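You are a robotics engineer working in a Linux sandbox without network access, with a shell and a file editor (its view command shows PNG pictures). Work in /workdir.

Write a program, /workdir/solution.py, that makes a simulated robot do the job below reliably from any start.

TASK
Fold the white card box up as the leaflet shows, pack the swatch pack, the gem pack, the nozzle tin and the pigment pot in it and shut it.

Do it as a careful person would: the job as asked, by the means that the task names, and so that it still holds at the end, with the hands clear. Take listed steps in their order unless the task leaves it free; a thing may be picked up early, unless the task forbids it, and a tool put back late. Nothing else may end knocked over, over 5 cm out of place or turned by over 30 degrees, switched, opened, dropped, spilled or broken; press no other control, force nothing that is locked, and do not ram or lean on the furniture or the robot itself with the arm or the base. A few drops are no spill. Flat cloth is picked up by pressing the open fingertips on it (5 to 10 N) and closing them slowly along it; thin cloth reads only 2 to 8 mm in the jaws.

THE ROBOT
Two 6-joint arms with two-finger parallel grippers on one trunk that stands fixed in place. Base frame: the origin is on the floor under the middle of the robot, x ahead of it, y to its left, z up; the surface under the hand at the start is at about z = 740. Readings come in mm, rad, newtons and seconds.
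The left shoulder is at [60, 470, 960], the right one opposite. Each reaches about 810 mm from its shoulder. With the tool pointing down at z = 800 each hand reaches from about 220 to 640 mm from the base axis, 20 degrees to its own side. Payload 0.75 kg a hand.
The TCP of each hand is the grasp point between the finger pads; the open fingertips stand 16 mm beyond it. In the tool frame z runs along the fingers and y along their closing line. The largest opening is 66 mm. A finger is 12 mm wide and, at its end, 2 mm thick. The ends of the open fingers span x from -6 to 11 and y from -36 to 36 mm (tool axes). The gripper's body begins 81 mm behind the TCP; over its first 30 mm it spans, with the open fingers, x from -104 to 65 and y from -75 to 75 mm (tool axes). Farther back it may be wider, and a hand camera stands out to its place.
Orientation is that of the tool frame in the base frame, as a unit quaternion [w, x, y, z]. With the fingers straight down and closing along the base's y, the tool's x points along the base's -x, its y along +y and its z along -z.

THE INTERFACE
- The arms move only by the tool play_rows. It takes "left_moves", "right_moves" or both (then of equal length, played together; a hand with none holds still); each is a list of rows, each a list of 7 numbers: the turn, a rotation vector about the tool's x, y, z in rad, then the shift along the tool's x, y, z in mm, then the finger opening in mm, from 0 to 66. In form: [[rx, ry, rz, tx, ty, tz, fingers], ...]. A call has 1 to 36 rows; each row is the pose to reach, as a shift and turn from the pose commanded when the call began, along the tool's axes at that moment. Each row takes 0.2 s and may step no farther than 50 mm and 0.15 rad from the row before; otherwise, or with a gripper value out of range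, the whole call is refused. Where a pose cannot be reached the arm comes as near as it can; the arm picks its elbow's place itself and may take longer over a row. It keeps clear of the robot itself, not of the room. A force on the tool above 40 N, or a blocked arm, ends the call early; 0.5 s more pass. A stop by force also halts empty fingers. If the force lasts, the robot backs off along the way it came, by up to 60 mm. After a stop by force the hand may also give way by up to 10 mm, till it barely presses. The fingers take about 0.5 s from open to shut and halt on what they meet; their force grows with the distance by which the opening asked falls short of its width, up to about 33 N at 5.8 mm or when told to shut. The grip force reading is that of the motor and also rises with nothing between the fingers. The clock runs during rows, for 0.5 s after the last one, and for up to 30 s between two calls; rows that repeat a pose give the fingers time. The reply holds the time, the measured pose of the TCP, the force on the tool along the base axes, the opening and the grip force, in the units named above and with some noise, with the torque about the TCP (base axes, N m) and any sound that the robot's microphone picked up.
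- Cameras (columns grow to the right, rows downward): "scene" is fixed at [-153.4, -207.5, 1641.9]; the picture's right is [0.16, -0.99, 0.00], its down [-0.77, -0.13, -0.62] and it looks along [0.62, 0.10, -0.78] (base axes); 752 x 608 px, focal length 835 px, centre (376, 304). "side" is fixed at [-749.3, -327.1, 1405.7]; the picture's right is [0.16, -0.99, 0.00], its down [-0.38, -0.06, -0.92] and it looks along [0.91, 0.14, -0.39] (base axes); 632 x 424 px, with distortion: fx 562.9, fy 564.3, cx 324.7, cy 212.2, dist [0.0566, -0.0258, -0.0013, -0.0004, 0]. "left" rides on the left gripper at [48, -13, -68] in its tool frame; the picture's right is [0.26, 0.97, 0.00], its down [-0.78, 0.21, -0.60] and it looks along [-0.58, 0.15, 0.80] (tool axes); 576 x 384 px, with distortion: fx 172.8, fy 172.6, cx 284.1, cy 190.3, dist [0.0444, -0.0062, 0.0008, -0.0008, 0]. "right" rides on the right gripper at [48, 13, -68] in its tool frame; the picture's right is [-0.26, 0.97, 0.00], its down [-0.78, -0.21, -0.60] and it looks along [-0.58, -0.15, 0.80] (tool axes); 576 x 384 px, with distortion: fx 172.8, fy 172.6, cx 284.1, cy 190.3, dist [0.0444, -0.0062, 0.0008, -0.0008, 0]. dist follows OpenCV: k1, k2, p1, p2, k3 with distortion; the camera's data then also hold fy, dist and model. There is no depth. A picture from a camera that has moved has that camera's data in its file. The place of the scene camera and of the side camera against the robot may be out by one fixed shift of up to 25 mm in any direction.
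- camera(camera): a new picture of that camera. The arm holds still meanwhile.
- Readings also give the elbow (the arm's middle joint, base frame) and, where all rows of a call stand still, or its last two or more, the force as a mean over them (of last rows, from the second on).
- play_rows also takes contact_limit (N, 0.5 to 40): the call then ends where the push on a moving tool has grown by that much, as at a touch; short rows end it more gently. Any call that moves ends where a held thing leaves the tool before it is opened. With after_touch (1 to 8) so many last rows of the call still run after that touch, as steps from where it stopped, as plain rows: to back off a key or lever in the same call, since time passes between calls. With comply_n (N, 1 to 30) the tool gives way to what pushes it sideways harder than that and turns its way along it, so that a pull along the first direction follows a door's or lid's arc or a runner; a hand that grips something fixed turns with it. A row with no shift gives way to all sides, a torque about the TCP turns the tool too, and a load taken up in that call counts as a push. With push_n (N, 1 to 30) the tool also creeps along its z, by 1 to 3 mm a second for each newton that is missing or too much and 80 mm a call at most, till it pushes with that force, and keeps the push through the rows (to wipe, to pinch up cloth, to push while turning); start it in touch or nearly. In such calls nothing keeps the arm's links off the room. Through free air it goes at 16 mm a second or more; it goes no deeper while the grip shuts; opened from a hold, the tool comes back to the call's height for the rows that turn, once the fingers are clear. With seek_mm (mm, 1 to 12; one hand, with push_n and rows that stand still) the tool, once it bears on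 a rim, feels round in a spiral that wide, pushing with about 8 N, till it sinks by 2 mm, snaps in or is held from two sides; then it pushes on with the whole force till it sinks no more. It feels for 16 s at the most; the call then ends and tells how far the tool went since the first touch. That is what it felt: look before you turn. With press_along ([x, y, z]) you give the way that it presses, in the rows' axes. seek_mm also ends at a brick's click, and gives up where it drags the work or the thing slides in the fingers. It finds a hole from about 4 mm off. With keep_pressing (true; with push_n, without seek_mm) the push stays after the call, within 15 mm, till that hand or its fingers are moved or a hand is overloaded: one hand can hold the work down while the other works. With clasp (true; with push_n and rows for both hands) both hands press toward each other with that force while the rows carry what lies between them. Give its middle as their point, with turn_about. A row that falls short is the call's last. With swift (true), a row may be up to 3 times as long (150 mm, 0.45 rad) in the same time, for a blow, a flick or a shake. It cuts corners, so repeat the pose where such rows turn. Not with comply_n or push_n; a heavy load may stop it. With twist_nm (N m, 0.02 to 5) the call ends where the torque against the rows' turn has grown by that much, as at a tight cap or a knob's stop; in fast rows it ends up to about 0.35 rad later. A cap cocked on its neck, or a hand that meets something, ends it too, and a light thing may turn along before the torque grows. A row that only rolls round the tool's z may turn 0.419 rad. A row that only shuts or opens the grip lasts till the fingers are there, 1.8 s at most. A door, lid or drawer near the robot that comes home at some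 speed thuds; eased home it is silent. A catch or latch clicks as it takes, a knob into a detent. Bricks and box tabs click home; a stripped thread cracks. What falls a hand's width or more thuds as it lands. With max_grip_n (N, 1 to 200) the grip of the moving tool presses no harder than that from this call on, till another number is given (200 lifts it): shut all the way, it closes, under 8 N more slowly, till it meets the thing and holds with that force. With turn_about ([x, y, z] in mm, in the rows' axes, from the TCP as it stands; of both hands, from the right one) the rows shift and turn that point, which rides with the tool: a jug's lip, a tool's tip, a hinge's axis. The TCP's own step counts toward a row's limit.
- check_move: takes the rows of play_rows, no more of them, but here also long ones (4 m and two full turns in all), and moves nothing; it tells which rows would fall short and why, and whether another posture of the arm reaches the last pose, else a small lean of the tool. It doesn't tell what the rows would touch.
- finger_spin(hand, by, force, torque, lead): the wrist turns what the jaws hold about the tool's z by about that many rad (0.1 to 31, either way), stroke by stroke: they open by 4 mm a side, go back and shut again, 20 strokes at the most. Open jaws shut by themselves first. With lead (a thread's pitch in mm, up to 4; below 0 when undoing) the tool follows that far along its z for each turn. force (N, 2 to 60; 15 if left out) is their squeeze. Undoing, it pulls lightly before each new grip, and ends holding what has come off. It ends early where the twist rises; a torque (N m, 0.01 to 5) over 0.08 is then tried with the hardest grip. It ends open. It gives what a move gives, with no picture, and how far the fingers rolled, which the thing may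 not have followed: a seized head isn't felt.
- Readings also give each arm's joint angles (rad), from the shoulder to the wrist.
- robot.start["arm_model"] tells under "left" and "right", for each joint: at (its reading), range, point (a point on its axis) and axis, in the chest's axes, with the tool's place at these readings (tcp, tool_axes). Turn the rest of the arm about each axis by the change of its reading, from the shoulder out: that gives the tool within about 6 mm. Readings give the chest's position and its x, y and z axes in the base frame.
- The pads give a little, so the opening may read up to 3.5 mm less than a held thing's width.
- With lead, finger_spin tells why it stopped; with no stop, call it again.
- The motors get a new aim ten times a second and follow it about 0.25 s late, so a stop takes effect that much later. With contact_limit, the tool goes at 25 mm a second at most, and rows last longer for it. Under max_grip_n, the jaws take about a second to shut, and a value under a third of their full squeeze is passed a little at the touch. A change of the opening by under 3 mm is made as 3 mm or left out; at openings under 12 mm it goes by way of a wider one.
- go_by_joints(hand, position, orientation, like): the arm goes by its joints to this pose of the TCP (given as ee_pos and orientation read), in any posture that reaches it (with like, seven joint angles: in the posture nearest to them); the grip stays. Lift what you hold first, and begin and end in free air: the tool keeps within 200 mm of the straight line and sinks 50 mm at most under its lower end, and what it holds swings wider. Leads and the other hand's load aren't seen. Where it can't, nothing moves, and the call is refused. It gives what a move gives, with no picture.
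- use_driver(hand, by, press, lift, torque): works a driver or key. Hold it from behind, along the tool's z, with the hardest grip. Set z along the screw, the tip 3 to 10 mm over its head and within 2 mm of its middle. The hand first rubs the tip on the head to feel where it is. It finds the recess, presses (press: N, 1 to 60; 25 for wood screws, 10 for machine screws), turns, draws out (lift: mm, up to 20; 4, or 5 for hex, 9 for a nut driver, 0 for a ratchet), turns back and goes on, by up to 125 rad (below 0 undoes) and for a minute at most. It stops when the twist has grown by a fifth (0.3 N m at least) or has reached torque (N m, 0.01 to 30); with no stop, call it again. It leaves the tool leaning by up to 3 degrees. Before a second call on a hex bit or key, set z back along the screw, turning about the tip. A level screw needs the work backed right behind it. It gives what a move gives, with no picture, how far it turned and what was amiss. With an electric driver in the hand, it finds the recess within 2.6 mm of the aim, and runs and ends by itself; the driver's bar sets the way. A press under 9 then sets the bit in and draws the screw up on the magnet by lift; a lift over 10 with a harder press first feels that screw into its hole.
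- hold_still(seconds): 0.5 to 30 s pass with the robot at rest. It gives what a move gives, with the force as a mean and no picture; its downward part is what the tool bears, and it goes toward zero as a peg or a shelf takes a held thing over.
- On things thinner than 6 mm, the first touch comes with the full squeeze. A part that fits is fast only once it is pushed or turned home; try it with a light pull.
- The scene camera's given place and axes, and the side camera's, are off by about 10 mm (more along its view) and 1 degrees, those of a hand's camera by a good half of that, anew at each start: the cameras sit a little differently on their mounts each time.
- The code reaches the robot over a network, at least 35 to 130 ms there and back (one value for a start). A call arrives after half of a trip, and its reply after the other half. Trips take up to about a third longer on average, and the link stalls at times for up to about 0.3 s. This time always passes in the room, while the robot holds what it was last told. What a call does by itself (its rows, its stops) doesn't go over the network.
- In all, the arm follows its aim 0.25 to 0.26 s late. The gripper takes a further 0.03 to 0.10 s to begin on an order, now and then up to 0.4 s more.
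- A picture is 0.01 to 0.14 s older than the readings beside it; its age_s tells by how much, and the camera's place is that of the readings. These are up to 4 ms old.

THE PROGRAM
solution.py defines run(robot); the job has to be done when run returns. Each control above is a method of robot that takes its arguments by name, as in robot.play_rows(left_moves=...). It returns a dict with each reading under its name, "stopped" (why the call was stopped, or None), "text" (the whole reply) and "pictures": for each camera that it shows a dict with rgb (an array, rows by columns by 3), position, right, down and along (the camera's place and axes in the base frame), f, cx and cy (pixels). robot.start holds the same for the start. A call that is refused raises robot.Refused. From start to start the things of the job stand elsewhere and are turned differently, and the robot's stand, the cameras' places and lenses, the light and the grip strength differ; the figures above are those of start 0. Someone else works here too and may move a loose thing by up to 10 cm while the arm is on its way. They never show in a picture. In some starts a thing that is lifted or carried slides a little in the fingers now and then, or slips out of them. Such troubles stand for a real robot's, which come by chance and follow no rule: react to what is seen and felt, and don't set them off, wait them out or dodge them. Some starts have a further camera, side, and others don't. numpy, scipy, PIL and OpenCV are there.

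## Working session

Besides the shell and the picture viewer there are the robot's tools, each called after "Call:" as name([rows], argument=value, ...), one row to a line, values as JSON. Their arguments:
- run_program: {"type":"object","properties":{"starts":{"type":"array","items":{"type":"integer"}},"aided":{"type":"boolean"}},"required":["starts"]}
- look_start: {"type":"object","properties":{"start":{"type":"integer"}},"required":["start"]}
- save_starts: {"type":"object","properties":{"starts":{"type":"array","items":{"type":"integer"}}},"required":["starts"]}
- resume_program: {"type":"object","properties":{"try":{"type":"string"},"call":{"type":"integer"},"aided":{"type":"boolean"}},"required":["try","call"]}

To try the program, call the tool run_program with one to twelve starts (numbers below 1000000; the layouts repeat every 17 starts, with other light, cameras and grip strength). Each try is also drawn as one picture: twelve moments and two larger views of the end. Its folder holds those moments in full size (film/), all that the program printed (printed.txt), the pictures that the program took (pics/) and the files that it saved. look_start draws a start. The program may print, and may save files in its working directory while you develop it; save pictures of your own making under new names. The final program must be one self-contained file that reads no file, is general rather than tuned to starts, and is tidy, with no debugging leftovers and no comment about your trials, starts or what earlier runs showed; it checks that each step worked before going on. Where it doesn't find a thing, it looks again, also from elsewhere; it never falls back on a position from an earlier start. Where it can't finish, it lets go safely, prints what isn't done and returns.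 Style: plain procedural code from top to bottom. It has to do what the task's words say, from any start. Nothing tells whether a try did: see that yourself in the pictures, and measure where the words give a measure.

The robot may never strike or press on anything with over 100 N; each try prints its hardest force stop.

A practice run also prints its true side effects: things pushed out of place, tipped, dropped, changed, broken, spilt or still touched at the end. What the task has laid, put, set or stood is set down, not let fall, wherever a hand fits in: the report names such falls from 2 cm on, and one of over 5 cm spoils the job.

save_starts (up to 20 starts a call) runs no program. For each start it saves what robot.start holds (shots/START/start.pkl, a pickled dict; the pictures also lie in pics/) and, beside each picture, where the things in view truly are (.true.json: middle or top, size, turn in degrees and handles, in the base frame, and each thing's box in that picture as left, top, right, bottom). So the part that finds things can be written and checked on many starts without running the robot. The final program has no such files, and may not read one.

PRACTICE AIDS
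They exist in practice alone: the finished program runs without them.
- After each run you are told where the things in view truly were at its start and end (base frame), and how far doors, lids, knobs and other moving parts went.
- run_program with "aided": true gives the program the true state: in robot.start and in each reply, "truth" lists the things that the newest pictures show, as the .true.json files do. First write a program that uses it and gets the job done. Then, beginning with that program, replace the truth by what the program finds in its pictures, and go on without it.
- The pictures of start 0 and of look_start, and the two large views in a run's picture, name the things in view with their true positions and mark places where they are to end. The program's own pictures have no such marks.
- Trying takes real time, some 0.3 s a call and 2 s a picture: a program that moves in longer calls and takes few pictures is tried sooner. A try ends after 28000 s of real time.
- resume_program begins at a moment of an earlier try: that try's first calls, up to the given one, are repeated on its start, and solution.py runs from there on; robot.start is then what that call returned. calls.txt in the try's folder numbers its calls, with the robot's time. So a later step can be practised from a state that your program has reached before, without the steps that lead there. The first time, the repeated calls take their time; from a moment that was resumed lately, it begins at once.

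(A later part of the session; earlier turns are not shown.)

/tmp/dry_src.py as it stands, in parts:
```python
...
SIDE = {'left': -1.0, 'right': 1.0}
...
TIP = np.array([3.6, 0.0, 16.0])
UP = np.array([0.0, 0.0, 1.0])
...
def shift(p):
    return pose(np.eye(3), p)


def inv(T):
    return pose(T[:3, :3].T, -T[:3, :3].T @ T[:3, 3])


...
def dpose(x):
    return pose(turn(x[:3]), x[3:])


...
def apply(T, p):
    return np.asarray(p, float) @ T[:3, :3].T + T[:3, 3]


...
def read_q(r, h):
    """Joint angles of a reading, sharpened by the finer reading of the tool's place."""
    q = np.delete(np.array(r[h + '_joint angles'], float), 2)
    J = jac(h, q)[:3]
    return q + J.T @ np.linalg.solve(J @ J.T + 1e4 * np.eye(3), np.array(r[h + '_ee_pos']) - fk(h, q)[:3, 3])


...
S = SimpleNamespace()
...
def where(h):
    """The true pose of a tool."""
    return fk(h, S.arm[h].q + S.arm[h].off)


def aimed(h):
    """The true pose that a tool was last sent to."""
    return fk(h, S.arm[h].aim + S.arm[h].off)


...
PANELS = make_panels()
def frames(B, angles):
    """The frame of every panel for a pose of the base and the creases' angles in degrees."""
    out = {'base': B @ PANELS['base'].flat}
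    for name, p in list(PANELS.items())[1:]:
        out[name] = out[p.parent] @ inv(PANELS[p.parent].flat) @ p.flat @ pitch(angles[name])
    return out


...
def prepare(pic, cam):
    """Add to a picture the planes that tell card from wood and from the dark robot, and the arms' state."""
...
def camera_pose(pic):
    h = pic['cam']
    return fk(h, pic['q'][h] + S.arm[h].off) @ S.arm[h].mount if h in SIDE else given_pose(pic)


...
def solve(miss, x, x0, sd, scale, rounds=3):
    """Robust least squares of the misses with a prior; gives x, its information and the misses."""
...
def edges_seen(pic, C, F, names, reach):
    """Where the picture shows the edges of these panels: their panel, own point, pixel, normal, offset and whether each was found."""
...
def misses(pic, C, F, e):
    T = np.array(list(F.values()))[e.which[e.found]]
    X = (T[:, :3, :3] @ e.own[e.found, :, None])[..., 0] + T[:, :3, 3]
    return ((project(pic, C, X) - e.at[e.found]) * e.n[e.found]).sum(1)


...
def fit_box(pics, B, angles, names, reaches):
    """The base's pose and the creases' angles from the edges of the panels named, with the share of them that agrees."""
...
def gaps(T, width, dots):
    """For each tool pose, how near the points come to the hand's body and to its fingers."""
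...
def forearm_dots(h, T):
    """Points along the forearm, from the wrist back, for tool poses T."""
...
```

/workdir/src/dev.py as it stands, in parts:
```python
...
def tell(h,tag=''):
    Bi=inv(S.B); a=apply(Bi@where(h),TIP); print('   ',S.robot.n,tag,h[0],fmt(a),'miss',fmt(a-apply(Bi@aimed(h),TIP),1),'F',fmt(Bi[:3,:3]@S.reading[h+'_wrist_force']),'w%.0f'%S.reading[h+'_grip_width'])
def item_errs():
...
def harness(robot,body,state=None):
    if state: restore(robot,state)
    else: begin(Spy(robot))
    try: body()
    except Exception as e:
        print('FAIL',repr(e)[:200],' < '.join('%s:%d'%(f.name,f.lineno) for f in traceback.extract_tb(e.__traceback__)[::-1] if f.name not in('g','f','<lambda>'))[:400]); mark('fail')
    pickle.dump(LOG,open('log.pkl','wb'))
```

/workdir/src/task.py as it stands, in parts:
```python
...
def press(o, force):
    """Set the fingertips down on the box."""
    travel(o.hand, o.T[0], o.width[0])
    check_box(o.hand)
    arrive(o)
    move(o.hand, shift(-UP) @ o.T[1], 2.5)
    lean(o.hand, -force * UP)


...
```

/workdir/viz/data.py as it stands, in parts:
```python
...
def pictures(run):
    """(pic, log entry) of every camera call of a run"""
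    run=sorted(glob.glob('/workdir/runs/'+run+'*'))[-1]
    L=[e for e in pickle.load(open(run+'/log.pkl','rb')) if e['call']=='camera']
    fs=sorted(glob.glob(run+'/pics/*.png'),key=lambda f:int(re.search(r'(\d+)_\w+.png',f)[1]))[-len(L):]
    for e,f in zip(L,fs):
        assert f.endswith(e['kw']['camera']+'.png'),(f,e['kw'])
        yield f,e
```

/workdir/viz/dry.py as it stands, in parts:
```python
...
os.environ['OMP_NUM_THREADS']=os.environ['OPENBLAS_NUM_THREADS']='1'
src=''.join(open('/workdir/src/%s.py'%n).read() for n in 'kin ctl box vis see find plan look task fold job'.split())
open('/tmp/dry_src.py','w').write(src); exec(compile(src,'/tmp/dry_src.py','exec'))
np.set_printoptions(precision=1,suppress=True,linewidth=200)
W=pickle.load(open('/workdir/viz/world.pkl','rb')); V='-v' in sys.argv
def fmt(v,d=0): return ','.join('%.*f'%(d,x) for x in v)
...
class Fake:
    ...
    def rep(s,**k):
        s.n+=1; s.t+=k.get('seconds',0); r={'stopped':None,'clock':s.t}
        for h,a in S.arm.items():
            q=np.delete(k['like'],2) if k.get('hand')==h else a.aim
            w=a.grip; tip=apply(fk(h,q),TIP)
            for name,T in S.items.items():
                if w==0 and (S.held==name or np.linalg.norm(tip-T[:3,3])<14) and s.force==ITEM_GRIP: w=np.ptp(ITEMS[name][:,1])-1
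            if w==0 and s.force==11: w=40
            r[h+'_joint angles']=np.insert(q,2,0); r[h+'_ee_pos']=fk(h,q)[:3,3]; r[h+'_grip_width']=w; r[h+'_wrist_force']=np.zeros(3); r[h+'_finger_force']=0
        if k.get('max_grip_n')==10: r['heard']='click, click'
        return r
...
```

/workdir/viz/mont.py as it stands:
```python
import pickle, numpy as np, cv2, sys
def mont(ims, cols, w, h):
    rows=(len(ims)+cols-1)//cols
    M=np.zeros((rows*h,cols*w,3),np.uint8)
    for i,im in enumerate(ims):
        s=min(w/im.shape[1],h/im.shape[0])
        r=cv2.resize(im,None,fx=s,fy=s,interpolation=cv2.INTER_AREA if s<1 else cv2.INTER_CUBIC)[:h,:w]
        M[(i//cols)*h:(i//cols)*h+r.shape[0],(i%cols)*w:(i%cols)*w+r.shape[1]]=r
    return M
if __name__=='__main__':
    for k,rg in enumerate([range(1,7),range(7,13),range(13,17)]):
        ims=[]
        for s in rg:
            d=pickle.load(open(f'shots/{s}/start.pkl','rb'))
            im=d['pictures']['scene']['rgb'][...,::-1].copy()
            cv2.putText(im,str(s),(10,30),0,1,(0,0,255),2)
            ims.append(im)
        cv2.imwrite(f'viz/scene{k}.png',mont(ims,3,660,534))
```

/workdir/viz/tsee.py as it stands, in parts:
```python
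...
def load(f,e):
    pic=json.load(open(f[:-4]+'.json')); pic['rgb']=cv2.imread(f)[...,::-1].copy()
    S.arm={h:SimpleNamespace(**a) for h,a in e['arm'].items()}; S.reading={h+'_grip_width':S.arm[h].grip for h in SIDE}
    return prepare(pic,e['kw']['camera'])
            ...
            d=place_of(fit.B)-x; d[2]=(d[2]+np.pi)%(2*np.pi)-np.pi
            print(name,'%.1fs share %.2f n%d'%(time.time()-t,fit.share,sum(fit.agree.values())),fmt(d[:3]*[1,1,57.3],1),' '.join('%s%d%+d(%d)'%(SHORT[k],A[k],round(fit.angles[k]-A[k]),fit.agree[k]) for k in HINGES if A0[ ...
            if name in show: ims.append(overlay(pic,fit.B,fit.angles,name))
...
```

Call:
run_program(starts=[8,29,18], aided=true)

```text
start 8: the program ran to its end; ended at 615 s after 321 calls; force stops 0; side effects: none; picture: runs/053_start8/film.png
truly, at the start (base frame, mm): white card box middle [451.0, -26.0, 741.0], turned -178.0 degrees; swatch pack middle [340.0, 253.0, 750.0], turned -175.0 degrees; white card box inside top [451.0, -28.0, 743.0], turned -178.0 degrees; gem pack middle [545.0, 210.0, 750.0], turned -103.0 degrees; nozzle tin middle [527.0, 305.0, 750.0], turned 120.0 degrees; pigment pot middle [620.0, 288.0, 751.0], turned -149.0 degrees; white card box right side middle [338.0, -31.0, 741.0], turned to -0.0 degrees (shut 90.0, open 0.0); white card box right back ear middle [343.0, -133.0, 741.0], turned to 0.0 degrees (shut 90.0, open 0.0); white card box right front ear middle [334.0, 72.0, 741.0], turned to -0.0 degrees (shut 90.0, open 0.0); white card box back wall middle [456.0, -129.0, 741.0], turned to -0.0 degrees (shut 90.0, open 0.0); white card box front wall middle [447.0, 77.0, 741.0], turned to -0.0 degrees (shut 90.0, open 0.0);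 white card box wall top middle [446.0, 107.0, 741.0], turned to -0.0 degrees (shut 90.0, open 0.0); white card box inner wall middle [445.0, 137.0, 741.0], turned to -0.0 degrees (shut 90.0, open 0.0); white card box right lid wing middle [358.0, -234.0, 741.0], turned to 0.0 degrees (shut 90.0, open 0.0); white card box left side middle [564.0, -21.0, 741.0], turned to -0.0 degrees (shut 90.0, open 0.0); white card box lid middle [460.0, -227.0, 741.0], turned to 0.0 degrees (shut 90.0, open 0.0)
truly, at the end (base frame, mm): white card box middle [359.0, -8.0, 742.0], turned -169.0 degrees; swatch pack middle [360.0, 352.0, 750.0], turned 159.0 degrees; white card box inside top [360.0, -10.0, 743.0], turned -169.0 degrees; gem pack middle [575.0, 428.0, 750.0], turned 85.0 degrees; nozzle tin middle [527.0, 305.0, 750.0], turned 120.0 degrees; pigment pot middle [578.0, 257.0, 751.0], turned -150.0 degrees; white card box left back ear middle [470.0, -91.0, 767.0], turned to 0.3 degrees (shut 90.0, open 0.0); white card box right back ear middle [288.0, -127.0, 767.0], turned to -1.2 degrees (shut 90.0, open 0.0); white card box back wall middle [379.0, -109.0, 742.0], turned to -0.0 degrees (shut 90.0, open 0.0); white card box left side middle [451.0, 10.0, 767.0], turned to 75.3 degrees (shut 90.0, open 0.0); white card box right side middle [268.0, -26.0, 767.0], turned to 76.7 degrees (shut 90.0, open 0.0); white card box lid middle [398.0, -206.0, 741.0], turned to -0.0 degrees (shut 90.0, open 0.0); white card box left lid wing middle [499.0, -189.0, 742.0], turned to 0.1 degrees (shut 90.0, open 0.0); white card box right lid wing middle [299.0, -229.0, 742.0], turned to 0.0 degrees (shut 90.0, open 0.0); white card box left front ear middle [431.0, 111.0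, 767.0], turned to 0.3 degrees (shut 90.0, open 0.0); white card box lid flap middle [416.0, -297.0, 742.0], turned to 0.0 degrees (shut 90.0, open 0.0)
truly, parts that move: white card box right side turns from 90 (shut) to 0 (open) degrees: -0 at the start, -0 to 135.3 on the way, 76.7 at the end; white card box right back ear turns from 90 (shut) to 0 (open) degrees: 0 at the start, -1.9 to 0 on the way, -1.2 at the end; white card box right front ear turns from 90 (shut) to 0 (open) degrees: -0 at the start, -1.9 to -0 on the way, -1.2 at the end; white card box back wall turns from 90 (shut) to 0 (open) degrees: -0 at the start, -0 to -0 on the way, -0 at the end; white card box front wall turns from 90 (shut) to 0 (open) degrees: -0 at the start, -0 to 0.1 on the way, 0 at the end; white card box wall top turns from 90 (shut) to 0 (open) degrees: -0 at the start, -0 to 0.1 on the way, 0 at the end; white card box inner wall turns from 90 (shut) to 0 (open) degrees: -0 at the start, -0 to -0 on the way, -0 at the end; white card box right lid wing turns from 90 (shut) to 0 (open) degrees: 0 at the start, 0 to 0 on the way, 0 at the end
  [2] overview 
    views l73/73 l342/374 l189/217 r234/234 r402/434 r241/261 | res 1.2,0.6,0.5,0.6,0.3,0.6 err -5,-2,-0 z739.8
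    views l267/300 l334/343 l191/222 r243/285 r222/244 r407/540 | res 1.3,0.6,0.4,0.7,0.5,0.6,0.6,1.2,1.3,0.7,0.5,0.5 err -6,-3,-0 z740.1
    items swa -3,-2:-2 gem -3,-5:-2 noz -5,-5 pig -0,-5 | leaflet 678,-43,740 walls 3
== 1 call 29 t 60
  [29] slide_leg 
  [29] carry_item swatch pack
    hover l ['-3,-2:-1'] to 356,350,740
  [48] carry_item gem pack
    hover l ['-3,-6:0'] to 572,422,740
    look[81] n1 420,-2,96 err -5,-2,-0 
  [81] slide_leg 
    look[107] n1 405,5,93 err -5,-3,-0 
    views l291/352 l260/321 l304/376 l265/332 r356/394 r258/319 r317/359 r273/303 | res 1.4,0.7,0.3,0.8,0.5,0.6,0.8,1.2,1.2,0.8,0.5,0.5,0.6,0.9,0.8,1.3,0.6,0.9,0.9,0.7 err -5,-4,-0 z740.2
== 2 call 127 t 249
  [127] nip_up S+ 3
    look[153] n1 407,4,93 err -4,-4,-1 S+=63/63
  [153] lay_over S+ 141
    look[170] n1 413,2,93 err -4,-4,-1 S+=77/78
  [170] nip_up S- 3
    look[200] n1 408,8,94 err -5,-3,-0 S-=0/nan
  [200] nip_up S- 3
    look[230] n1 385,3,99 err -5,-3,-1 S-=0/1
  [230] nip_up S- 3
    look[256] n1 383,4,98 err -5,-3,-1 S-=64/64
  [256] lay_over S- 141
    look[275] n1 380,2,99 err -5,-2,-1 S+=64/77 S-=73/73
  [275] lay_over S- 141
    look[291] n1 377,-2,98 err -4,-3,-1 S+=65/77 S-=75/75
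  [291] lay_over S- 141
    look[306] n1 368,-6,99 err -5,-4,-1 S+=63/77 S-=75/75
  [306] lay_over S- 141
    look[321] n1 355,-10,100 err -4,-2,-1 S+=63/77 S-=75/75
FAIL Trouble('the left side does not stay up') persist:1448 < stand_up:1530 < fold_sides:1789 < steps:1915 < harness:1921
== fail call 321 t 614

start 29: the program ran to its end; ended at 1468 s after 726 calls; force stops 31, the hardest at 63 N; side effects: none; picture: runs/053_start29/film.png
truly, at the start (base frame, mm): white card box middle [286.0, -304.0, 741.0], turned 118.0 degrees; swatch pack middle [359.0, -69.0, 750.0], turned -8.0 degrees; white card box inside top [285.0, -305.0, 743.0], turned 118.0 degrees; gem pack middle [521.0, -199.0, 750.0], turned -26.0 degrees; nozzle tin middle [477.0, 36.0, 750.0], turned 62.0 degrees; pigment pot middle [424.0, 100.0, 751.0], turned -35.0 degrees; white card box front wall middle [378.0, -256.0, 741.0], turned to -0.0 degrees (shut 90.0, open 0.0); white card box left side middle [338.0, -404.0, 741.0], turned to -0.0 degrees (shut 90.0, open 0.0); white card box wall top middle [404.0, -242.0, 741.0], turned to -0.0 degrees (shut 90.0, open 0.0); white card box left front ear middle [429.0, -357.0, 741.0], turned to -0.0 degrees (shut 90.0, open 0.0); white card box inner wall middle [430.0, -229.0, 741.0], turned to -0.0 degrees (shut 90.0, open 0.0); white card box right side middle [234.0, -204.0, 741.0], turned to -0.0 degrees (shut 90.0, open 0.0); white card box back wall middle [194.0, -352.0, 741.0], turned to -0.0 degrees (shut 90.0, open 0.0); white card box right front ear middle [325.0, -156.0, 741.0], turned to -0.0 degrees (shut 90.0, open 0.0); box leaflet middle [501.0, -502.0, 873.0], turned -149.0 degrees; white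 card box left back ear middle [247.0, -452.0, 741.0], turned to 0.0 degrees (shut 90.0, open 0.0)
truly, at the end (base frame, mm): white card box middle [275.0, -278.0, 742.0], turned 126.0 degrees; swatch pack middle [330.0, -800.0, 750.0], turned 40.0 degrees; white card box inside top [274.0, -279.0, 743.0], turned 126.0 degrees; gem pack middle [475.0, -182.0, 750.0], turned -32.0 degrees; nozzle tin middle [477.0, 36.0, 750.0], turned 62.0 degrees; pigment pot middle [424.0, 100.0, 751.0], turned -35.0 degrees; white card box back wall middle [191.0, -338.0, 741.0], turned to -0.0 degrees (shut 90.0, open 0.0); white card box left side middle [341.0, -370.0, 742.0], turned to 0.0 degrees (shut 90.0, open 0.0); white card box left back ear middle [257.0, -430.0, 742.0], turned to 0.0 degrees (shut 90.0, open 0.0); white card box right side middle [209.0, -186.0, 742.0], turned to -0.0 degrees (shut 90.0, open 0.0); white card box front wall middle [359.0, -218.0, 742.0], turned to 0.1 degrees (shut 90.0, open 0.0); white card box lid middle [111.0, -395.0, 741.0], turned to 0.0 degrees (shut 90.0, open 0.0); white card box wall top middle [383.0, -201.0, 742.0], turned to -0.1 degrees (shut 90.0, open 0.0); white card box left front ear middle [424.0, -311.0, 742.0], turned to 0.0 degrees (shut 90.0, open 0.0); white card box right front ear middle [293.0, -127.0, 742.0], turned to 0.0 degrees (shut 90.0, open 0.0); white card box left lid wing middle [168.0, -480.0, 742.0], turned to 0.0 degrees (shut 90.0, open 0.0)
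truly, parts that move: white card box front wall turns from 90 (shut) to 0 (open) degrees: -0 at the start, -0 to 0.1 on the way, 0.1 at the end; white card box left side turns from 90 (shut) to 0 (open) degrees: -0 at the start, -0 to -0 on the way, 0 at the end; white card box wall top turns from 90 (shut) to 0 (open) degrees: -0 at the start, -0.1 to -0 on the way, -0.1 at the end; white card box left front ear turns from 90 (shut) to 0 (open) degrees: -0 at the start, -0 to -0 on the way, 0 at the end; white card box inner wall turns from 90 (shut) to 0 (open) degrees: -0 at the start, -0.1 to -0 on the way, -0.1 at the end; white card box right side turns from 90 (shut) to 0 (open) degrees: -0 at the start, -0 to -0 on the way, -0 at the end; white card box back wall turns from 90 (shut) to 0 (open) degrees: -0 at the start, -0 to -0 on the way, -0 at the end; white card box right front ear turns from 90 (shut) to 0 (open) degrees: -0 at the start, -0 to -0 on the way, 0 at the end
st at 63 N
   ## 690 stops so far 30, the hardest at 63 N
   ## 691 stops so far 30, the hardest at 63 N
   ## 692 stops so far 30, the hardest at 63 N
   ## 693 stops so far 31, the hardest at 63 N
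   ## 693 stopped in row 28 (right hand): the force on the tool passed its limit at 41 N (the readin
   ## 694 stops so far 31, the hardest at 63 N
   ## 695 stops so far 31, the hardest at 63 N
   ## 696 stops so far 31, the hardest at 63 N
   ## 697 stops so far 31, the hardest at 63 N
   ## 698 stops so far 31, the hardest at 63 N
Trying again: stopped in row 28 (right hand): the force on the tool passed its limit at 41 N (the readings are from after the stop); the commanded pose is now the measured one
   ## 699 stops so far 31, the hardest at 63 N
   ## 700 stops so far 31, the hardest at 63 N
   ## 701 stops so far 31, the hardest at 63 N
   ## 702 stops so far 31, the hardest at 63 N
    look[703] n1 283,-283,35 err 8,-5,-1 
  [703] carry_item gem pack
   ## 704 stops so far 31, the hardest at 63 N
   ## 706 stops so far 31, the hardest at 63 N
    hover r ['7,-5:0'] to 452,-730,740
   ## 707 stops so far 31, the hardest at 63 N
   ## 708 stops so far 31, the hardest at 63 N
   ## 709 stops so far 31, the hardest at 63 N
   ## 710 stops so far 31, the hardest at 63 N
   ## 711 stops so far 31, the hardest at 63 N
   ## 712 stops so far 31, the hardest at 63 N
   ## 713 stops so far 31, the hardest at 63 N
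   ## 714 stops so far 32, the hardest at 63 N
   ## 714 stopped in row 31 (right hand): the force on the tool passed its limit at 53 N (the readin
   ## 715 stops so far 32, the hardest at 63 N
   ## 716 stops so far 32, the hardest at 63 N
   ## 717 stops so far 32, the hardest at 63 N
   ## 718 stops so far 32, the hardest at 63 N
   ## 719 stops so far 32, the hardest at 63 N
Trying again: stopped in row 31 (right hand): the force on the tool passed its limit at 53 N (the readings are from after the stop); the commanded pose is now the measured one
   ## 720 stops so far 32, the hardest at 63 N
   ## 721 stops so far 32, the hardest at 63 N
   ## 722 stops so far 32, the hardest at 63 N
   ## 723 stops so far 32, the hardest at 63 N
    look[724] n1 282,-283,35 err 7,-5,-1 
Trying again: the gem pack lies in the way
   ## 725 stops so far 32, the hardest at 63 N
    look[726] n1 282,-283,35 err 7,-5,-1 
FAIL Trouble('the box does not slide into place') persist:1448 < slide:1402 < centre_blank:1783 < steps:1915 < harness:1921
== fail call 726 t 1468

start 18: the program ran to its end; ended at 763 s after 392 calls; force stops 0; side effects: none; picture: runs/053_start18/film.png
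truly, at the start (base frame, mm): white card box middle [295.0, -124.0, 741.0], turned 122.0 degrees; swatch pack middle [549.0, 33.0, 750.0], turned -81.0 degrees; white card box inside top [294.0, -125.0, 743.0], turned 122.0 degrees; gem pack middle [694.0, 204.0, 750.0], turned -44.0 degrees; nozzle tin middle [624.0, 91.0, 750.0], turned 75.0 degrees; pigment pot middle [484.0, 101.0, 751.0], turned -91.0 degrees; white card box left side middle [356.0, -220.0, 741.0], turned to -0.0 degrees (shut 90.0, open 0.0); white card box front wall middle [383.0, -69.0, 741.0], turned to -0.0 degrees (shut 90.0, open 0.0); white card box back wall middle [208.0, -179.0, 741.0], turned to -0.0 degrees (shut 90.0, open 0.0); white card box left front ear middle [442.0, -165.0, 741.0], turned to -0.0 degrees (shut 90.0, open 0.0); white card box wall top middle [408.0, -53.0, 741.0], turned to -0.0 degrees (shut 90.0, open 0.0); white card box left back ear middle [269.0, -274.0, 741.0], turned to 0.0 degrees (shut 90.0, open 0.0); white card box right front ear middle [322.0, 26.0, 741.0], turned to -0.0 degrees (shut 90.0, open 0.0); white card box right side middle [235.0, -28.0, 741.0], turned to -0.0 degrees (shut 90.0, open 0.0); white card box inner wall middle [433.0, -38.0, 741.0], turned to -0.0 degrees (shut 90.0, open 0.0); white card box lid middle [125.0, -231.0, 741.0], turned to -0.0 degrees (shut 90.0, open 0.0)
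truly, at the end (base frame, mm): white card box middle [367.0, 19.0, 742.0], turned 172.0 degrees; swatch pack middle [554.0, 275.0, 750.0], turned -111.0 degrees; white card box inside top [367.0, 17.0, 743.0], turned 172.0 degrees; gem pack middle [694.0, 204.0, 750.0], turned -44.0 degrees; nozzle tin middle [626.0, 348.0, 750.0], turned 61.0 degrees; pigment pot middle [624.0, 252.0, 751.0], turned 1.0 degrees; white card box right back ear middle [261.0, -70.0, 767.0], turned to 0.0 degrees (shut 90.0, open 0.0); white card box right side middle [276.0, 32.0, 767.0], turned to 76.5 degrees (shut 90.0, open 0.0); white card box left back ear middle [445.0, -96.0, 767.0], turned to 0.0 degrees (shut 90.0, open 0.0); white card box left side middle [460.0, 6.0, 767.0], turned to 75.8 degrees (shut 90.0, open 0.0); white card box back wall middle [353.0, -83.0, 741.0], turned to -0.0 degrees (shut 90.0, open 0.0); white card box right front ear middle [290.0, 133.0, 767.0], turned to 0.0 degrees (shut 90.0, open 0.0); white card box lid middle [339.0, -180.0, 741.0], turned to -0.0 degrees (shut 90.0, open 0.0); white card box left front ear middle [474.0, 107.0, 767.0], turned to 0.0 degrees (shut 90.0, open 0.0); white card box front wall middle [382.0, 121.0, 742.0], turned to 0.0 degrees (shut 90.0, open 0.0); white card box right lid wing middle [238.0, -169.0, 742.0], turned to 0.1 degrees (shut 90.0, open 0.0)
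truly, parts that move: white card box left side turns from 90 (shut) to 0 (open) degrees: -0 at the start, -0 to 129 on the way, 75.8 at the end; white card box front wall turns from 90 (shut) to 0 (open) degrees: -0 at the start, -0 to 0.2 on the way, 0 at the end; white card box back wall turns from 90 (shut) to 0 (open) degrees: -0 at the start, -0 to -0 on the way, -0 at the end; white card box left front ear turns from 90 (shut) to 0 (open) degrees: -0 at the start, -0 to -0 on the way, 0 at the end; white card box wall top turns from 90 (shut) to 0 (open) degrees: -0 at the start, -0 to 0.1 on the way, 0.1 at the end; white card box left back ear turns from 90 (shut) to 0 (open) degrees: 0 at the start, 0 to 0 on the way, 0 at the end; white card box right front ear turns from 90 (shut) to 0 (open) degrees: -0 at the start, -0 to -0 on the way, 0 at the end; white card box right side turns from 90 (shut) to 0 (open) degrees: -0 at the start, -0 to 131.2 on the way, 76.5 at the end
  [2] overview 
    views l40/42 l171/200 l67/68 r215/254 r251/330 r66/72 | res 0.1,0.4,0.7 err -4,-3,0 z740.0
    views l124/300 l128/177 l177/232 r155/187 r137/189 r158/203 | res 0.7,0.9,1.2,2.1,0.3,1.9,1.5,0.6 err -2,-1,0 z739.8
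    items swa -4,-0:0 gem -2,0:0 noz -6,1 pig -2,-1 | leaflet 512,-269,740 walls 3
== 1 call 31 t 88
  [31] slide_leg 
  [31] carry_item swatch pack
    hover l ['-3,2:0'] to 548,278,740
  [49] carry_item nozzle tin
    hover l ['-3,1'] to 620,350,740
  [67] carry_item pigment pot
    hover l ['-4,1'] to 596,206,740
    look[96] n1 352,-44,36 err -4,1,0 
  [96] slide_leg 
    look[117] n1 419,20,71 err -1,2,0 
  [117] slide_leg 
  [117] carry_item pigment pot
    hover l ['-4,2'] to 620,254,740
    look[154] n1 413,15,77 err -4,1,1 
  [154] slide_leg 
    look[175] n1 411,18,78 err -4,-0,-0 
    views l197/206 l342/364 l293/342 l260/292 r315/356 r280/324 r228/317 r190/265 | res 0.5,1.1,1.2,2.4,0.5,1.6,1.8,1.4,0.6,0.8,1.6,0.6,0.9,0.8,1.0,0.8 err -4,-2,-0 z739.3
== 2 call 194 t 397
  [194] nip_up S+ 3
    look[220] n1 415,16,78 err -3,-2,1 S+=61/61
  [220] lay_over S+ 141
    look[235] n1 420,17,78 err -2,-1,1 S+=75/75
  [235] lay_over S+ 141
    look[250] n1 424,15,78 err -3,-1,1 S+=76/76
  [250] lay_over S+ 141
    look[263] n1 429,12,77 err -2,-1,0 S+=76/76
  [263] lay_over S+ 141
    look[277] n1 434,11,77 err -3,-1,0 S+=77/77
  [277] nip_up S- 3
    look[301] n1 431,9,77 err -3,-0,0 S-=37/37
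  [301] nip_up S- 2
    look[320] n1 431,6,77 err -2,0,0 S-=72/72
  [320] lay_over S- 141
    look[335] n2 409,9,79 err -2,0,1 S-=72/72
  [335] lay_over S- 141
    look[350] n2 395,13,80 err -2,-0,1 S-=73/73
  [350] lay_over S- 141
    look[363] n1 390,15,80 err -2,-1,0 S-=76/76
  [363] lay_over S- 141
    look[377] n1 382,17,81 err -3,-1,1 S-=76/76
  [377] lay_over S- 141
    look[392] n2 364,19,82 err -3,-0,0 S-=75/76
FAIL Trouble('the left side does not stay up') persist:1448 < stand_up:1530 < fold_sides:1789 < steps:1915 < harness:1921
== fail call 392 t 763
```

```bash
cd /workdir && grep -v "stops so far" runs/053_start29/printed.txt | cut -c1-170 | head -40
```

```text
  [2] overview 
    views l27/30 l126/134 l0/0 r203/261 r243/331 r93/100 | res 0.2,0.9,0.7,0.8 err 6,-6,-1 z740.4
    views l128/137 l134/249 l124/179 r128/154 r120/146 r295/378 | res 0.9,1.1,0.7,1.0,0.8,0.7,0.9,1.3,0.8 err 6,-3,-1 z740.0
    items swa 8,-4:0 gem 9,-1:-1 noz 7,-5 pig 10,-5 | leaflet 457,-429,740 walls 3
== 1 call 31 t 86
  [31] slide_leg 
  [31] carry_item swatch pack
    hover r ['9,-5:0'] to 332,-802,740
  [48] carry_item gem pack
   ## 49 stopped in row 27 (right hand): the force on the tool passed its limit at 43 N (the readin
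Trying again: stopped in row 27 (right hand): the force on the tool passed its limit at 43 N (the readings are from after the stop); the commanded pose is now the measure
  [56] overview 
    look[71] n9 283,-282,35 err 7,-4,-0 
  [71] carry_item gem pack
    hover r ['7,-6:0'] to 452,-730,740
   ## 80 stopped in row 18 (right hand): the force on the tool passed its limit at 54 N (the readin
Trying again: stopped in row 18 (right hand): the force on the tool passed its limit at 54 N (the readings are from after the stop); the commanded pose is now the measure
    look[90] n1 283,-283,35 err 7,-5,-0 
  [90] carry_item gem pack
    hover r ['8,-5:-1'] to 452,-730,740
   ## 99 stopped in row 32 (right hand): the force on the tool passed its limit at 41 N (the readin
Trying again: stopped in row 32 (right hand): the force on the tool passed its limit at 41 N (the readings are from after the stop); the commanded pose is now the measure
    look[111] n1 284,-282,35 err 8,-4,-0 
  [111] carry_item gem pack
    hover r ['8,-5:-3'] to 452,-730,740
   ## 123 stopped in row 18 (right hand): the force on the tool passed its limit at 58 N (the readin
Trying again: stopped in row 18 (right hand): the force on the tool passed its limit at 58 N (the readings are from after the stop); the commanded pose is now the measure
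    look[133] n1 284,-283,35 err 8,-5,-0 
Trying again: the gem pack lies in the way
    look[135] n1 283,-283,35 err 7,-5,-0 
  [135] slide_leg 
  [135] carry_item gem pack
    hover r ['8,-5:0'] to 452,-730,740
   ## 145 stopped in row 32 (right hand): the force on the tool passed its limit at 40 N (the readin
Trying again: stopped in row 32 (right hand): the force on the tool passed its limit at 40 N (the readings are from after the stop); the commanded pose is now the measure
    look[155] n1 284,-282,35 err 8,-4,-0 
  [155] carry_item gem pack
    hover r ['8,-5:0'] to 452,-730,740
   ## 168 stopped in row 32 (right hand): the force on the tool passed its limit at 40 N (the readin
Trying again: stopped in row 32 (right hand): the force on the tool passed its limit at 40 N (the readings are from after the stop); the commanded pose is now the measure
```

View /workdir/runs/053_start29/film.png

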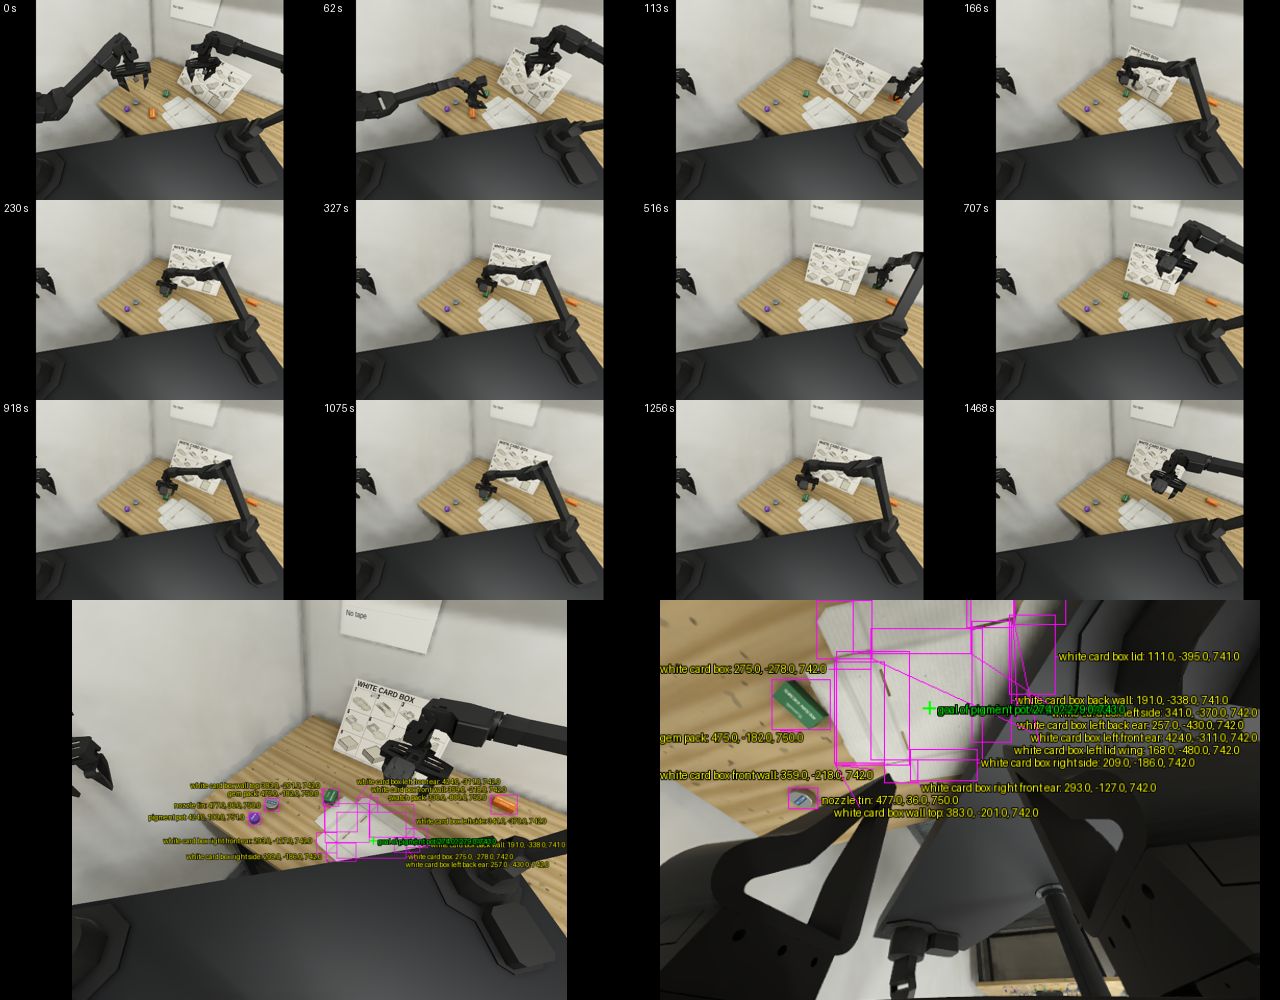

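```bash
cd /workdir && cat > viz/lg.py <<'EOF'
import sys,pickle,glob,json,re
exec(''.join(open('/workdir/src/%s.py'%n).read() for n in 'kin ctl box vis see find plan look task fold job'.split()))
sys.path.insert(0,'/workdir/viz')
np.set_printoptions(precision=1,suppress=True,linewidth=200)
def fmt(v,d=0): return ','.join('%.*f'%(d,x) for x in v)
def rundir(run): return sorted(glob.glob('/workdir/runs/'+run+'*'))[-1]
def log(run): return {e['n']:e for e in pickle.load(open(rundir(run)+'/log.pkl','rb'))}
def state(run,name): vars(S).update(pickle.load(open(rundir(run)+'/state_%s.pkl'%name,'rb'))[1])
def at(e):
    S.arm={h:SimpleNamespace(**a) for h,a in e['arm'].items()}; S.B,S.ang,S.items,S.fast=e['B'],dict(e['ang']),dict(e['items']),e['fast']; S.reading=e['r']
    for h,a in S.arm.items():
        if h+'_ee_pos' in e['r']: a.q=read_q(e['r'],h)
def trace(run,a,b,hands=None):
    L=log(run); last={}
    for n in range(a,b+1):
        e=L[n]; at(e); Bi=inv(S.B); s='%d %s'%(n,'<'.join(x for x in e['by'][::-1] if x not in('g','<lambda>','play'))[:22])
        for h in hands or SIDE:
            p=apply(Bi@where(h),TIP); w=e['r'].get(h+'_grip_width',0); F=Bi[:3,:3]@e['r'][h+'_wrist_force']
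            if h not in last or np.abs(last[h]-np.r_[p,w]).max()>0.4 or hands: s+=' |%s %s miss %s F %s w%.1f/%.0f f%.0f'%(h[0],fmt(p),fmt(p-apply(Bi@aimed(h),TIP),1),fmt(F),w,S.arm[h].grip,e['r'][h+'_finger_force'])
            last[h]=np.r_[p,w]
        print(s,e['r'].get('heard') or '')
def picture(run,n):
    L=log(run); cams=[k for k in sorted(L) if L[k]['call']=='camera']
    fs=sorted(glob.glob(rundir(run)+'/pics/*.png'),key=lambda f:int(re.search(r'(\d+)_\w+.png',f)[1]))[-len(cams):]
    f=fs[cams.index(n)]; at(L[n]); pic=json.load(open(f[:-4]+'.json')); pic['rgb']=cv2.imread(f)[...,::-1].copy()
    return prepare(pic,L[n]['kw']['camera'])
def overlay(pic,B,angles,tag='',z=2):
    im=cv2.resize(pic['rgb'][...,::-1],None,fx=z,fy=z,interpolation=cv2.INTER_CUBIC); e=edges_seen(pic,camera_pose(pic),frames(B,angles),list(PANELS),2)
    for a,o,n,f in zip(e.at,e.off,e.n,e.found):
        p=(a-o*n)*z; cv2.circle(im,(int(p[0]),int(p[1])),1,(0,200,0) if f and abs(o)<1.3 else (0,0,255),-1)
    cv2.putText(im,tag,(4,20),0,.7,(0,0,255),2); return im
from mont import mont
if __name__=='__main__' and len(sys.argv)>3: trace(sys.argv[1],int(sys.argv[2]),int(sys.argv[3]),sys.argv[4:])
EOF
cat > viz/t.py <<'EOF'
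exec(open('/workdir/viz/lg.py').read())
L=log('053_start29'); state('053_start29','1'); leaf=S.leaflet
for n,e in L.items():
    if e['r'].get('stopped') and 'force' in e['r']['stopped'] and n<260:
        at(e); T=where('right'); F=forearm_dots('right',T)
        print(n,fmt(apply(T,TIP)),'hand gap',fmt(gaps(T[None],np.array([40]),leaf)[:,0]),'forearm',fmt(cKDTree(leaf).query(F)[0]),'F',e['r']['right_wrist_force'],'wrist',fmt(F[0]))
EOF
python3 viz/t.py; python3 viz/lg.py 053_start8 170 200
```

```text
49 557,-444,999 hand gap 73,80 forearm 257,268,279,292,304,317 F [6.8, 1.4, 5.0] wrist 514,-439,1211
80 497,-541,833 hand gap -10,-4 forearm 82,109,136,163,191,218 F [0.3, 2.3, 5.5] wrist 497,-547,1048
99 448,-725,794 hand gap 11,36 forearm 56,37,42,66,97,129 F [-1.8, 1.7, 2.3] wrist 451,-722,1010
123 494,-546,830 hand gap -7,-7 forearm 80,107,134,161,189,216 F [1.5, 1.2, 5.2] wrist 494,-551,1046
145 449,-724,806 hand gap 12,35 forearm 57,44,52,76,106,137 F [-4.2, 3.1, 3.1] wrist 451,-721,1022
168 448,-726,802 hand gap 10,35 forearm 56,41,49,73,103,135 F [-1.9, 3.9, 2.4] wrist 449,-723,1018
187 446,-726,797 hand gap 10,35 forearm 56,39,45,69,100,131 F [3.2, -2.3, -1.8] wrist 449,-723,1013
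206 448,-726,808 hand gap 11,35 forearm 58,45,54,77,107,138 F [-3.1, 2.8, 3.7] wrist 449,-723,1024
231 457,-718,800 hand gap 7,40 forearm 53,37,47,73,103,134 F [-0.3, 1.2, 1.4] wrist 457,-713,1016
250 448,-725,800 hand gap 10,35 forearm 57,41,47,71,101,133 F [-4.1, 2.5, 3.4] wrist 450,-723,1016Traceback (most recent call last):
  File "/workdir/viz/lg.py", line 33, in <module>
    if __name__=='__main__' and len(sys.argv)>3: trace(sys.argv[1],int(sys.argv[2]),int(sys.argv[3]),sys.argv[4:])
                                                 ~~~~~^^^^^^^^^^^^^^^^^^^^^^^^^^^^^^^^^^^^^^^^^^^^^^^^^^^^^^^^^^^^
  File "/workdir/viz/lg.py", line 18, in trace
    p=apply(Bi@where(h),TIP); w=e['r'].get(h+'_grip_width',0); F=Bi[:3,:3]@e['r'][h+'_wrist_force']
                                                                           ~~~~~~^^^^^^^^^^^^^^^^^^
KeyError: 'left_wrist_force'
```

```bash
cd /workdir && sed -i "s/        e=L\[n\]; at(e); Bi=inv(S.B); s=/        e=L[n]\n        if e['call']=='camera': print(n,'camera',e['kw']['camera']); continue\n        at(e); Bi=inv(S.B); s=/" viz/lg.py && python3 viz/lg.py 053_start8 170 184 | cut -c1-200; echo; python3 viz/lg.py 053_start8 203 212| cut -c1-200; echo;  python3 viz/lg.py 053_start8 232 244| cut -c1-200; echo;  python3 viz/lg.py 053_start8 129 138| cut -c1-200
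```

```text
170 camera right
171 swing<travel<park<pin_ |l 374,85,326 miss 0.7,-0.7,-3.2 F -2,-4,1 w66.0/66 f0 |r -372,132,327 miss 0.3,-1.3,-2.2 F 1,-3,1 w65.5/66 f0 
172 swing<travel<press<pin |l 39,-115,76 miss 0.1,-2.1,3.4 F 6,8,-1 w66.0/64 f0 |r -373,133,326 miss -0.9,0.0,-2.7 F 2,-3,1 w65.5/66 f0 
173 camera left
174 move<arrive<press<pin_ |l 38,-112,11 miss -0.8,0.9,0.4 F 0,-1,3 w66.0/64 f0 
175 settle<arrive<press<pi |l 40,-112,7 miss 0.8,1.2,-4.0 F 4,7,2 w66.0/64 f0 
176 settle<arrive<press<pi |l 39,-116,15 miss -0.1,-2.5,4.0 F -8,-10,-3 w66.0/64 f0 
177 settle<arrive<press<pi |l 39,-111,8 miss 0.1,2.4,-2.6 F 4,3,1 w66.0/64 f0 
178 settle<arrive<press<pi |l 40,-113,8 miss 0.7,0.3,-3.4 F 2,2,1 w66.0/64 f0 
179 move<press<pin_down<ni |l 38,-116,5 miss -1.2,-3.1,3.0 F 5,6,2 w66.0/64 f0 
180 lean<press<pin_down<ni |l 37,-117,3 miss -2.0,-3.9,0.9 F 3,3,20 w65.8/64 f0 
181 move<nip_up<work |l 39,-113,3 miss -0.6,-3.2,1.0 F -9,-10,8 w56.5/0 f2 
182 move<nip_up<work |l 39,-113,3 miss -0.3,-2.3,0.6 F -2,-5,8 w53.0/0 f8 
183 move<nip_up<work |l 42,-92,4 miss 3.0,8.2,-18.0 F -2,-3,10 w0.0/0 f8 
184 wait<nip_up<work<persi 

203 camera left
204 move<arrive<press<pin_ |l 41,-111,8 miss 1.4,2.8,-2.6 F 3,3,2 w63.5/64 f0 |r -379,134,324 miss -1.2,0.3,-4.3 F 1,-2,-0 w65.5/66 f0 
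205 settle<arrive<press<pi |l 39,-112,7 miss -0.2,1.5,-3.9 F 6,7,2 w63.5/64 f0 
206 settle<arrive<press<pi |l 37,-116,14 miss -1.9,-2.9,3.2 F -5,-7,-2 w63.5/64 f0 
207 settle<arrive<press<pi |l 41,-113,8 miss 2.1,-0.2,-3.0 F 6,7,1 w63.5/64 f0 
208 settle<arrive<press<pi |l 36,-114,15 miss -3.0,-0.4,4.0 F -7,-8,-1 w63.5/64 f0 
209 move<press<pin_down<ni |l 34,-114,8 miss -4.8,-1.1,5.6 F 6,6,2 w63.5/64 f0 
210 lean<press<pin_down<ni |l 35,-114,3 miss -3.8,-0.8,1.1 F -1,-1,17 w63.5/64 f0 
211 move<nip_up<work |l 40,-111,3 miss 0.7,-0.9,1.0 F -4,-7,7 w51.2/0 f6 
212 move<nip_up<work |l 41,-112,3 miss 1.4,-1.3,1.1 F -6,-6,7 w48.0/0 f8 

232 swing<travel<press<pin |l 39,-112,74 miss 0.1,0.8,2.0 F 7,6,-0 w64.0/64 f0 |r -362,144,324 miss -0.5,-0.1,-4.6 F 1,-3,1 w65.5/66 f0 
233 camera left
234 move<arrive<press<pin_ |l 39,-112,11 miss -0.3,1.1,0.3 F -0,-0,2 w64.0/64 f0 
235 move<press<pin_down<ni |l 39,-112,3 miss 0.3,1.7,1.5 F 8,6,5 w63.5/64 f0 
236 lean<press<pin_down<ni |l 39,-112,2 miss 0.5,1.3,1.0 F 8,7,21 w63.0/64 f0 
237 move<nip_up<work |l 40,-114,2 miss 0.7,-3.7,0.9 F -7,-9,10 w55.0/0 f4 
238 move<nip_up<work |l 40,-114,2 miss 1.1,-3.7,0.8 F -4,-5,8 w51.5/0 f8 
239 move<nip_up<work |l 41,-102,23 miss 2.0,-2.2,2.1 F 3,2,22 w48.8/0 f9 
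240 wait<nip_up<work<persi 
241 move<nip_up<work |l 39,-117,4 miss -0.3,-2.1,1.0 F 5,4,12 w62.8/64 f0 
242 move<nip_up<work |l 40,-109,4 miss 1.0,-1.7,0.9 F -6,-6,10 w48.8/0 f7 
243 move<nip_up<work |l 40,-109,4 miss 1.4,-1.5,0.9 F -8,-8,9 w48.2/0 f9 
244 move<nip_up<work |l 40,-100,21 miss 0.9,-0.8,2.2 F 3,2,21 w46.5/0 f9 

129 swing<travel<press<pin |l 39,114,73 miss 0.5,0.8,0.7 F 5,3,2 w63.0/64 f0 |r -378,121,330 miss -1.8,-1.8,0.8 F 1,-2,-1 w29.5/30 f0 
130 camera left
131 move<arrive<press<pin_ |l 39,114,10 miss 0.2,0.9,0.3 F -1,-0,2 w63.0/64 f0 |r -378,121,330 miss -1.8,-1.8,1.3 F 2,-2,-1 w29.5/30 f0 
132 move<press<pin_down<ni |l 40,115,3 miss 1.3,1.4,1.4 F 3,1,6 w63.0/64 f0 |r -378,121,331 miss -2.0,-2.1,1.7 F 1,-1,-1 w29.5/30 f0 
133 lean<press<pin_down<ni 
134 move<nip_up<work |l 40,115,2 miss 1.0,4.6,0.8 F 9,8,23 w54.2/0 f9 
135 move<nip_up<work 
136 move<nip_up<work |l 39,106,23 miss -0.3,4.9,1.3 F 7,9,22 w50.0/0 f10 |r -378,121,332 miss -1.9,-2.1,2.7 F 1,-1,-1 w29.5/30 f0 
137 wait<nip_up<work<persi 
138 move<nip_up<work |l 39,118,3 miss 0.1,2.4,0.6 F -6,-1,2 w62.0/64 f0 
```

```bash
cd /workdir && cat > viz/t.py <<'EOF'
exec(open('/workdir/viz/lg.py').read())
for run in sys.argv[1:]:
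  L=log(run)
  for n,e in L.items():
    if e['call']=='camera' and 'check_box' in e['by']:
        pic=picture(run,n); h=pic['cam']; C0=inv(S.B)@camera_pose(pic); F=frames(np.eye(4),S.ang); x=np.zeros(6)
        for r_ in (12,8,5,3,2):
            ed=edges_seen(pic,C0@dpose(x),F,list(PANELS),r_)
            x,H,r=solve(lambda y: misses(pic,C0@dpose(y),F,ed),x,np.zeros(6),[0.02]*3+[5]*3,max(r_/6,0.4))
        def tip(x): return apply(C0@dpose(x)@inv(S.arm[h].mount)@shift(where(h)[:3,:3].T@(-70*UP)),TIP)
        J=np.stack([(tip(x+d)-tip(x))/1e-4 for d in 1e-4*np.eye(6)],1)
        f=fit_box([pic],S.B,S.ang,list(PANELS),(9,5,3)); p=apply(S.B,tip(0*x))
        print(n,h[0],e['by'][-4][:9],'at',fmt(tip(0*x)),'true-believed',fmt(tip(x)-tip(0*x),1),'sd',fmt(np.sqrt(np.diag(J@np.linalg.inv(H)@J.T)),1),'agree %d/%d'%((abs(r)<.8).sum(),len(ed.at)),'| 3dof',fmt(apply(inv(f.B),p)-tip(0*x),1),'share %.2f'%f.share,'q',fmt(S.arm[h].q,1))
EOF
python3 viz/t.py 053_start8 053_start18
```

```text
Traceback (most recent call last):
  File "/workdir/viz/t.py", line 6, in <module>
    pic=picture(run,n); h=pic['cam']; C0=inv(S.B)@camera_pose(pic); F=frames(np.eye(4),S.ang); x=np.zeros(6)
  File "<string>", line 28, in picture
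  File "<string>", line 458, in prepare
KeyError: 'left_grip_width'
```

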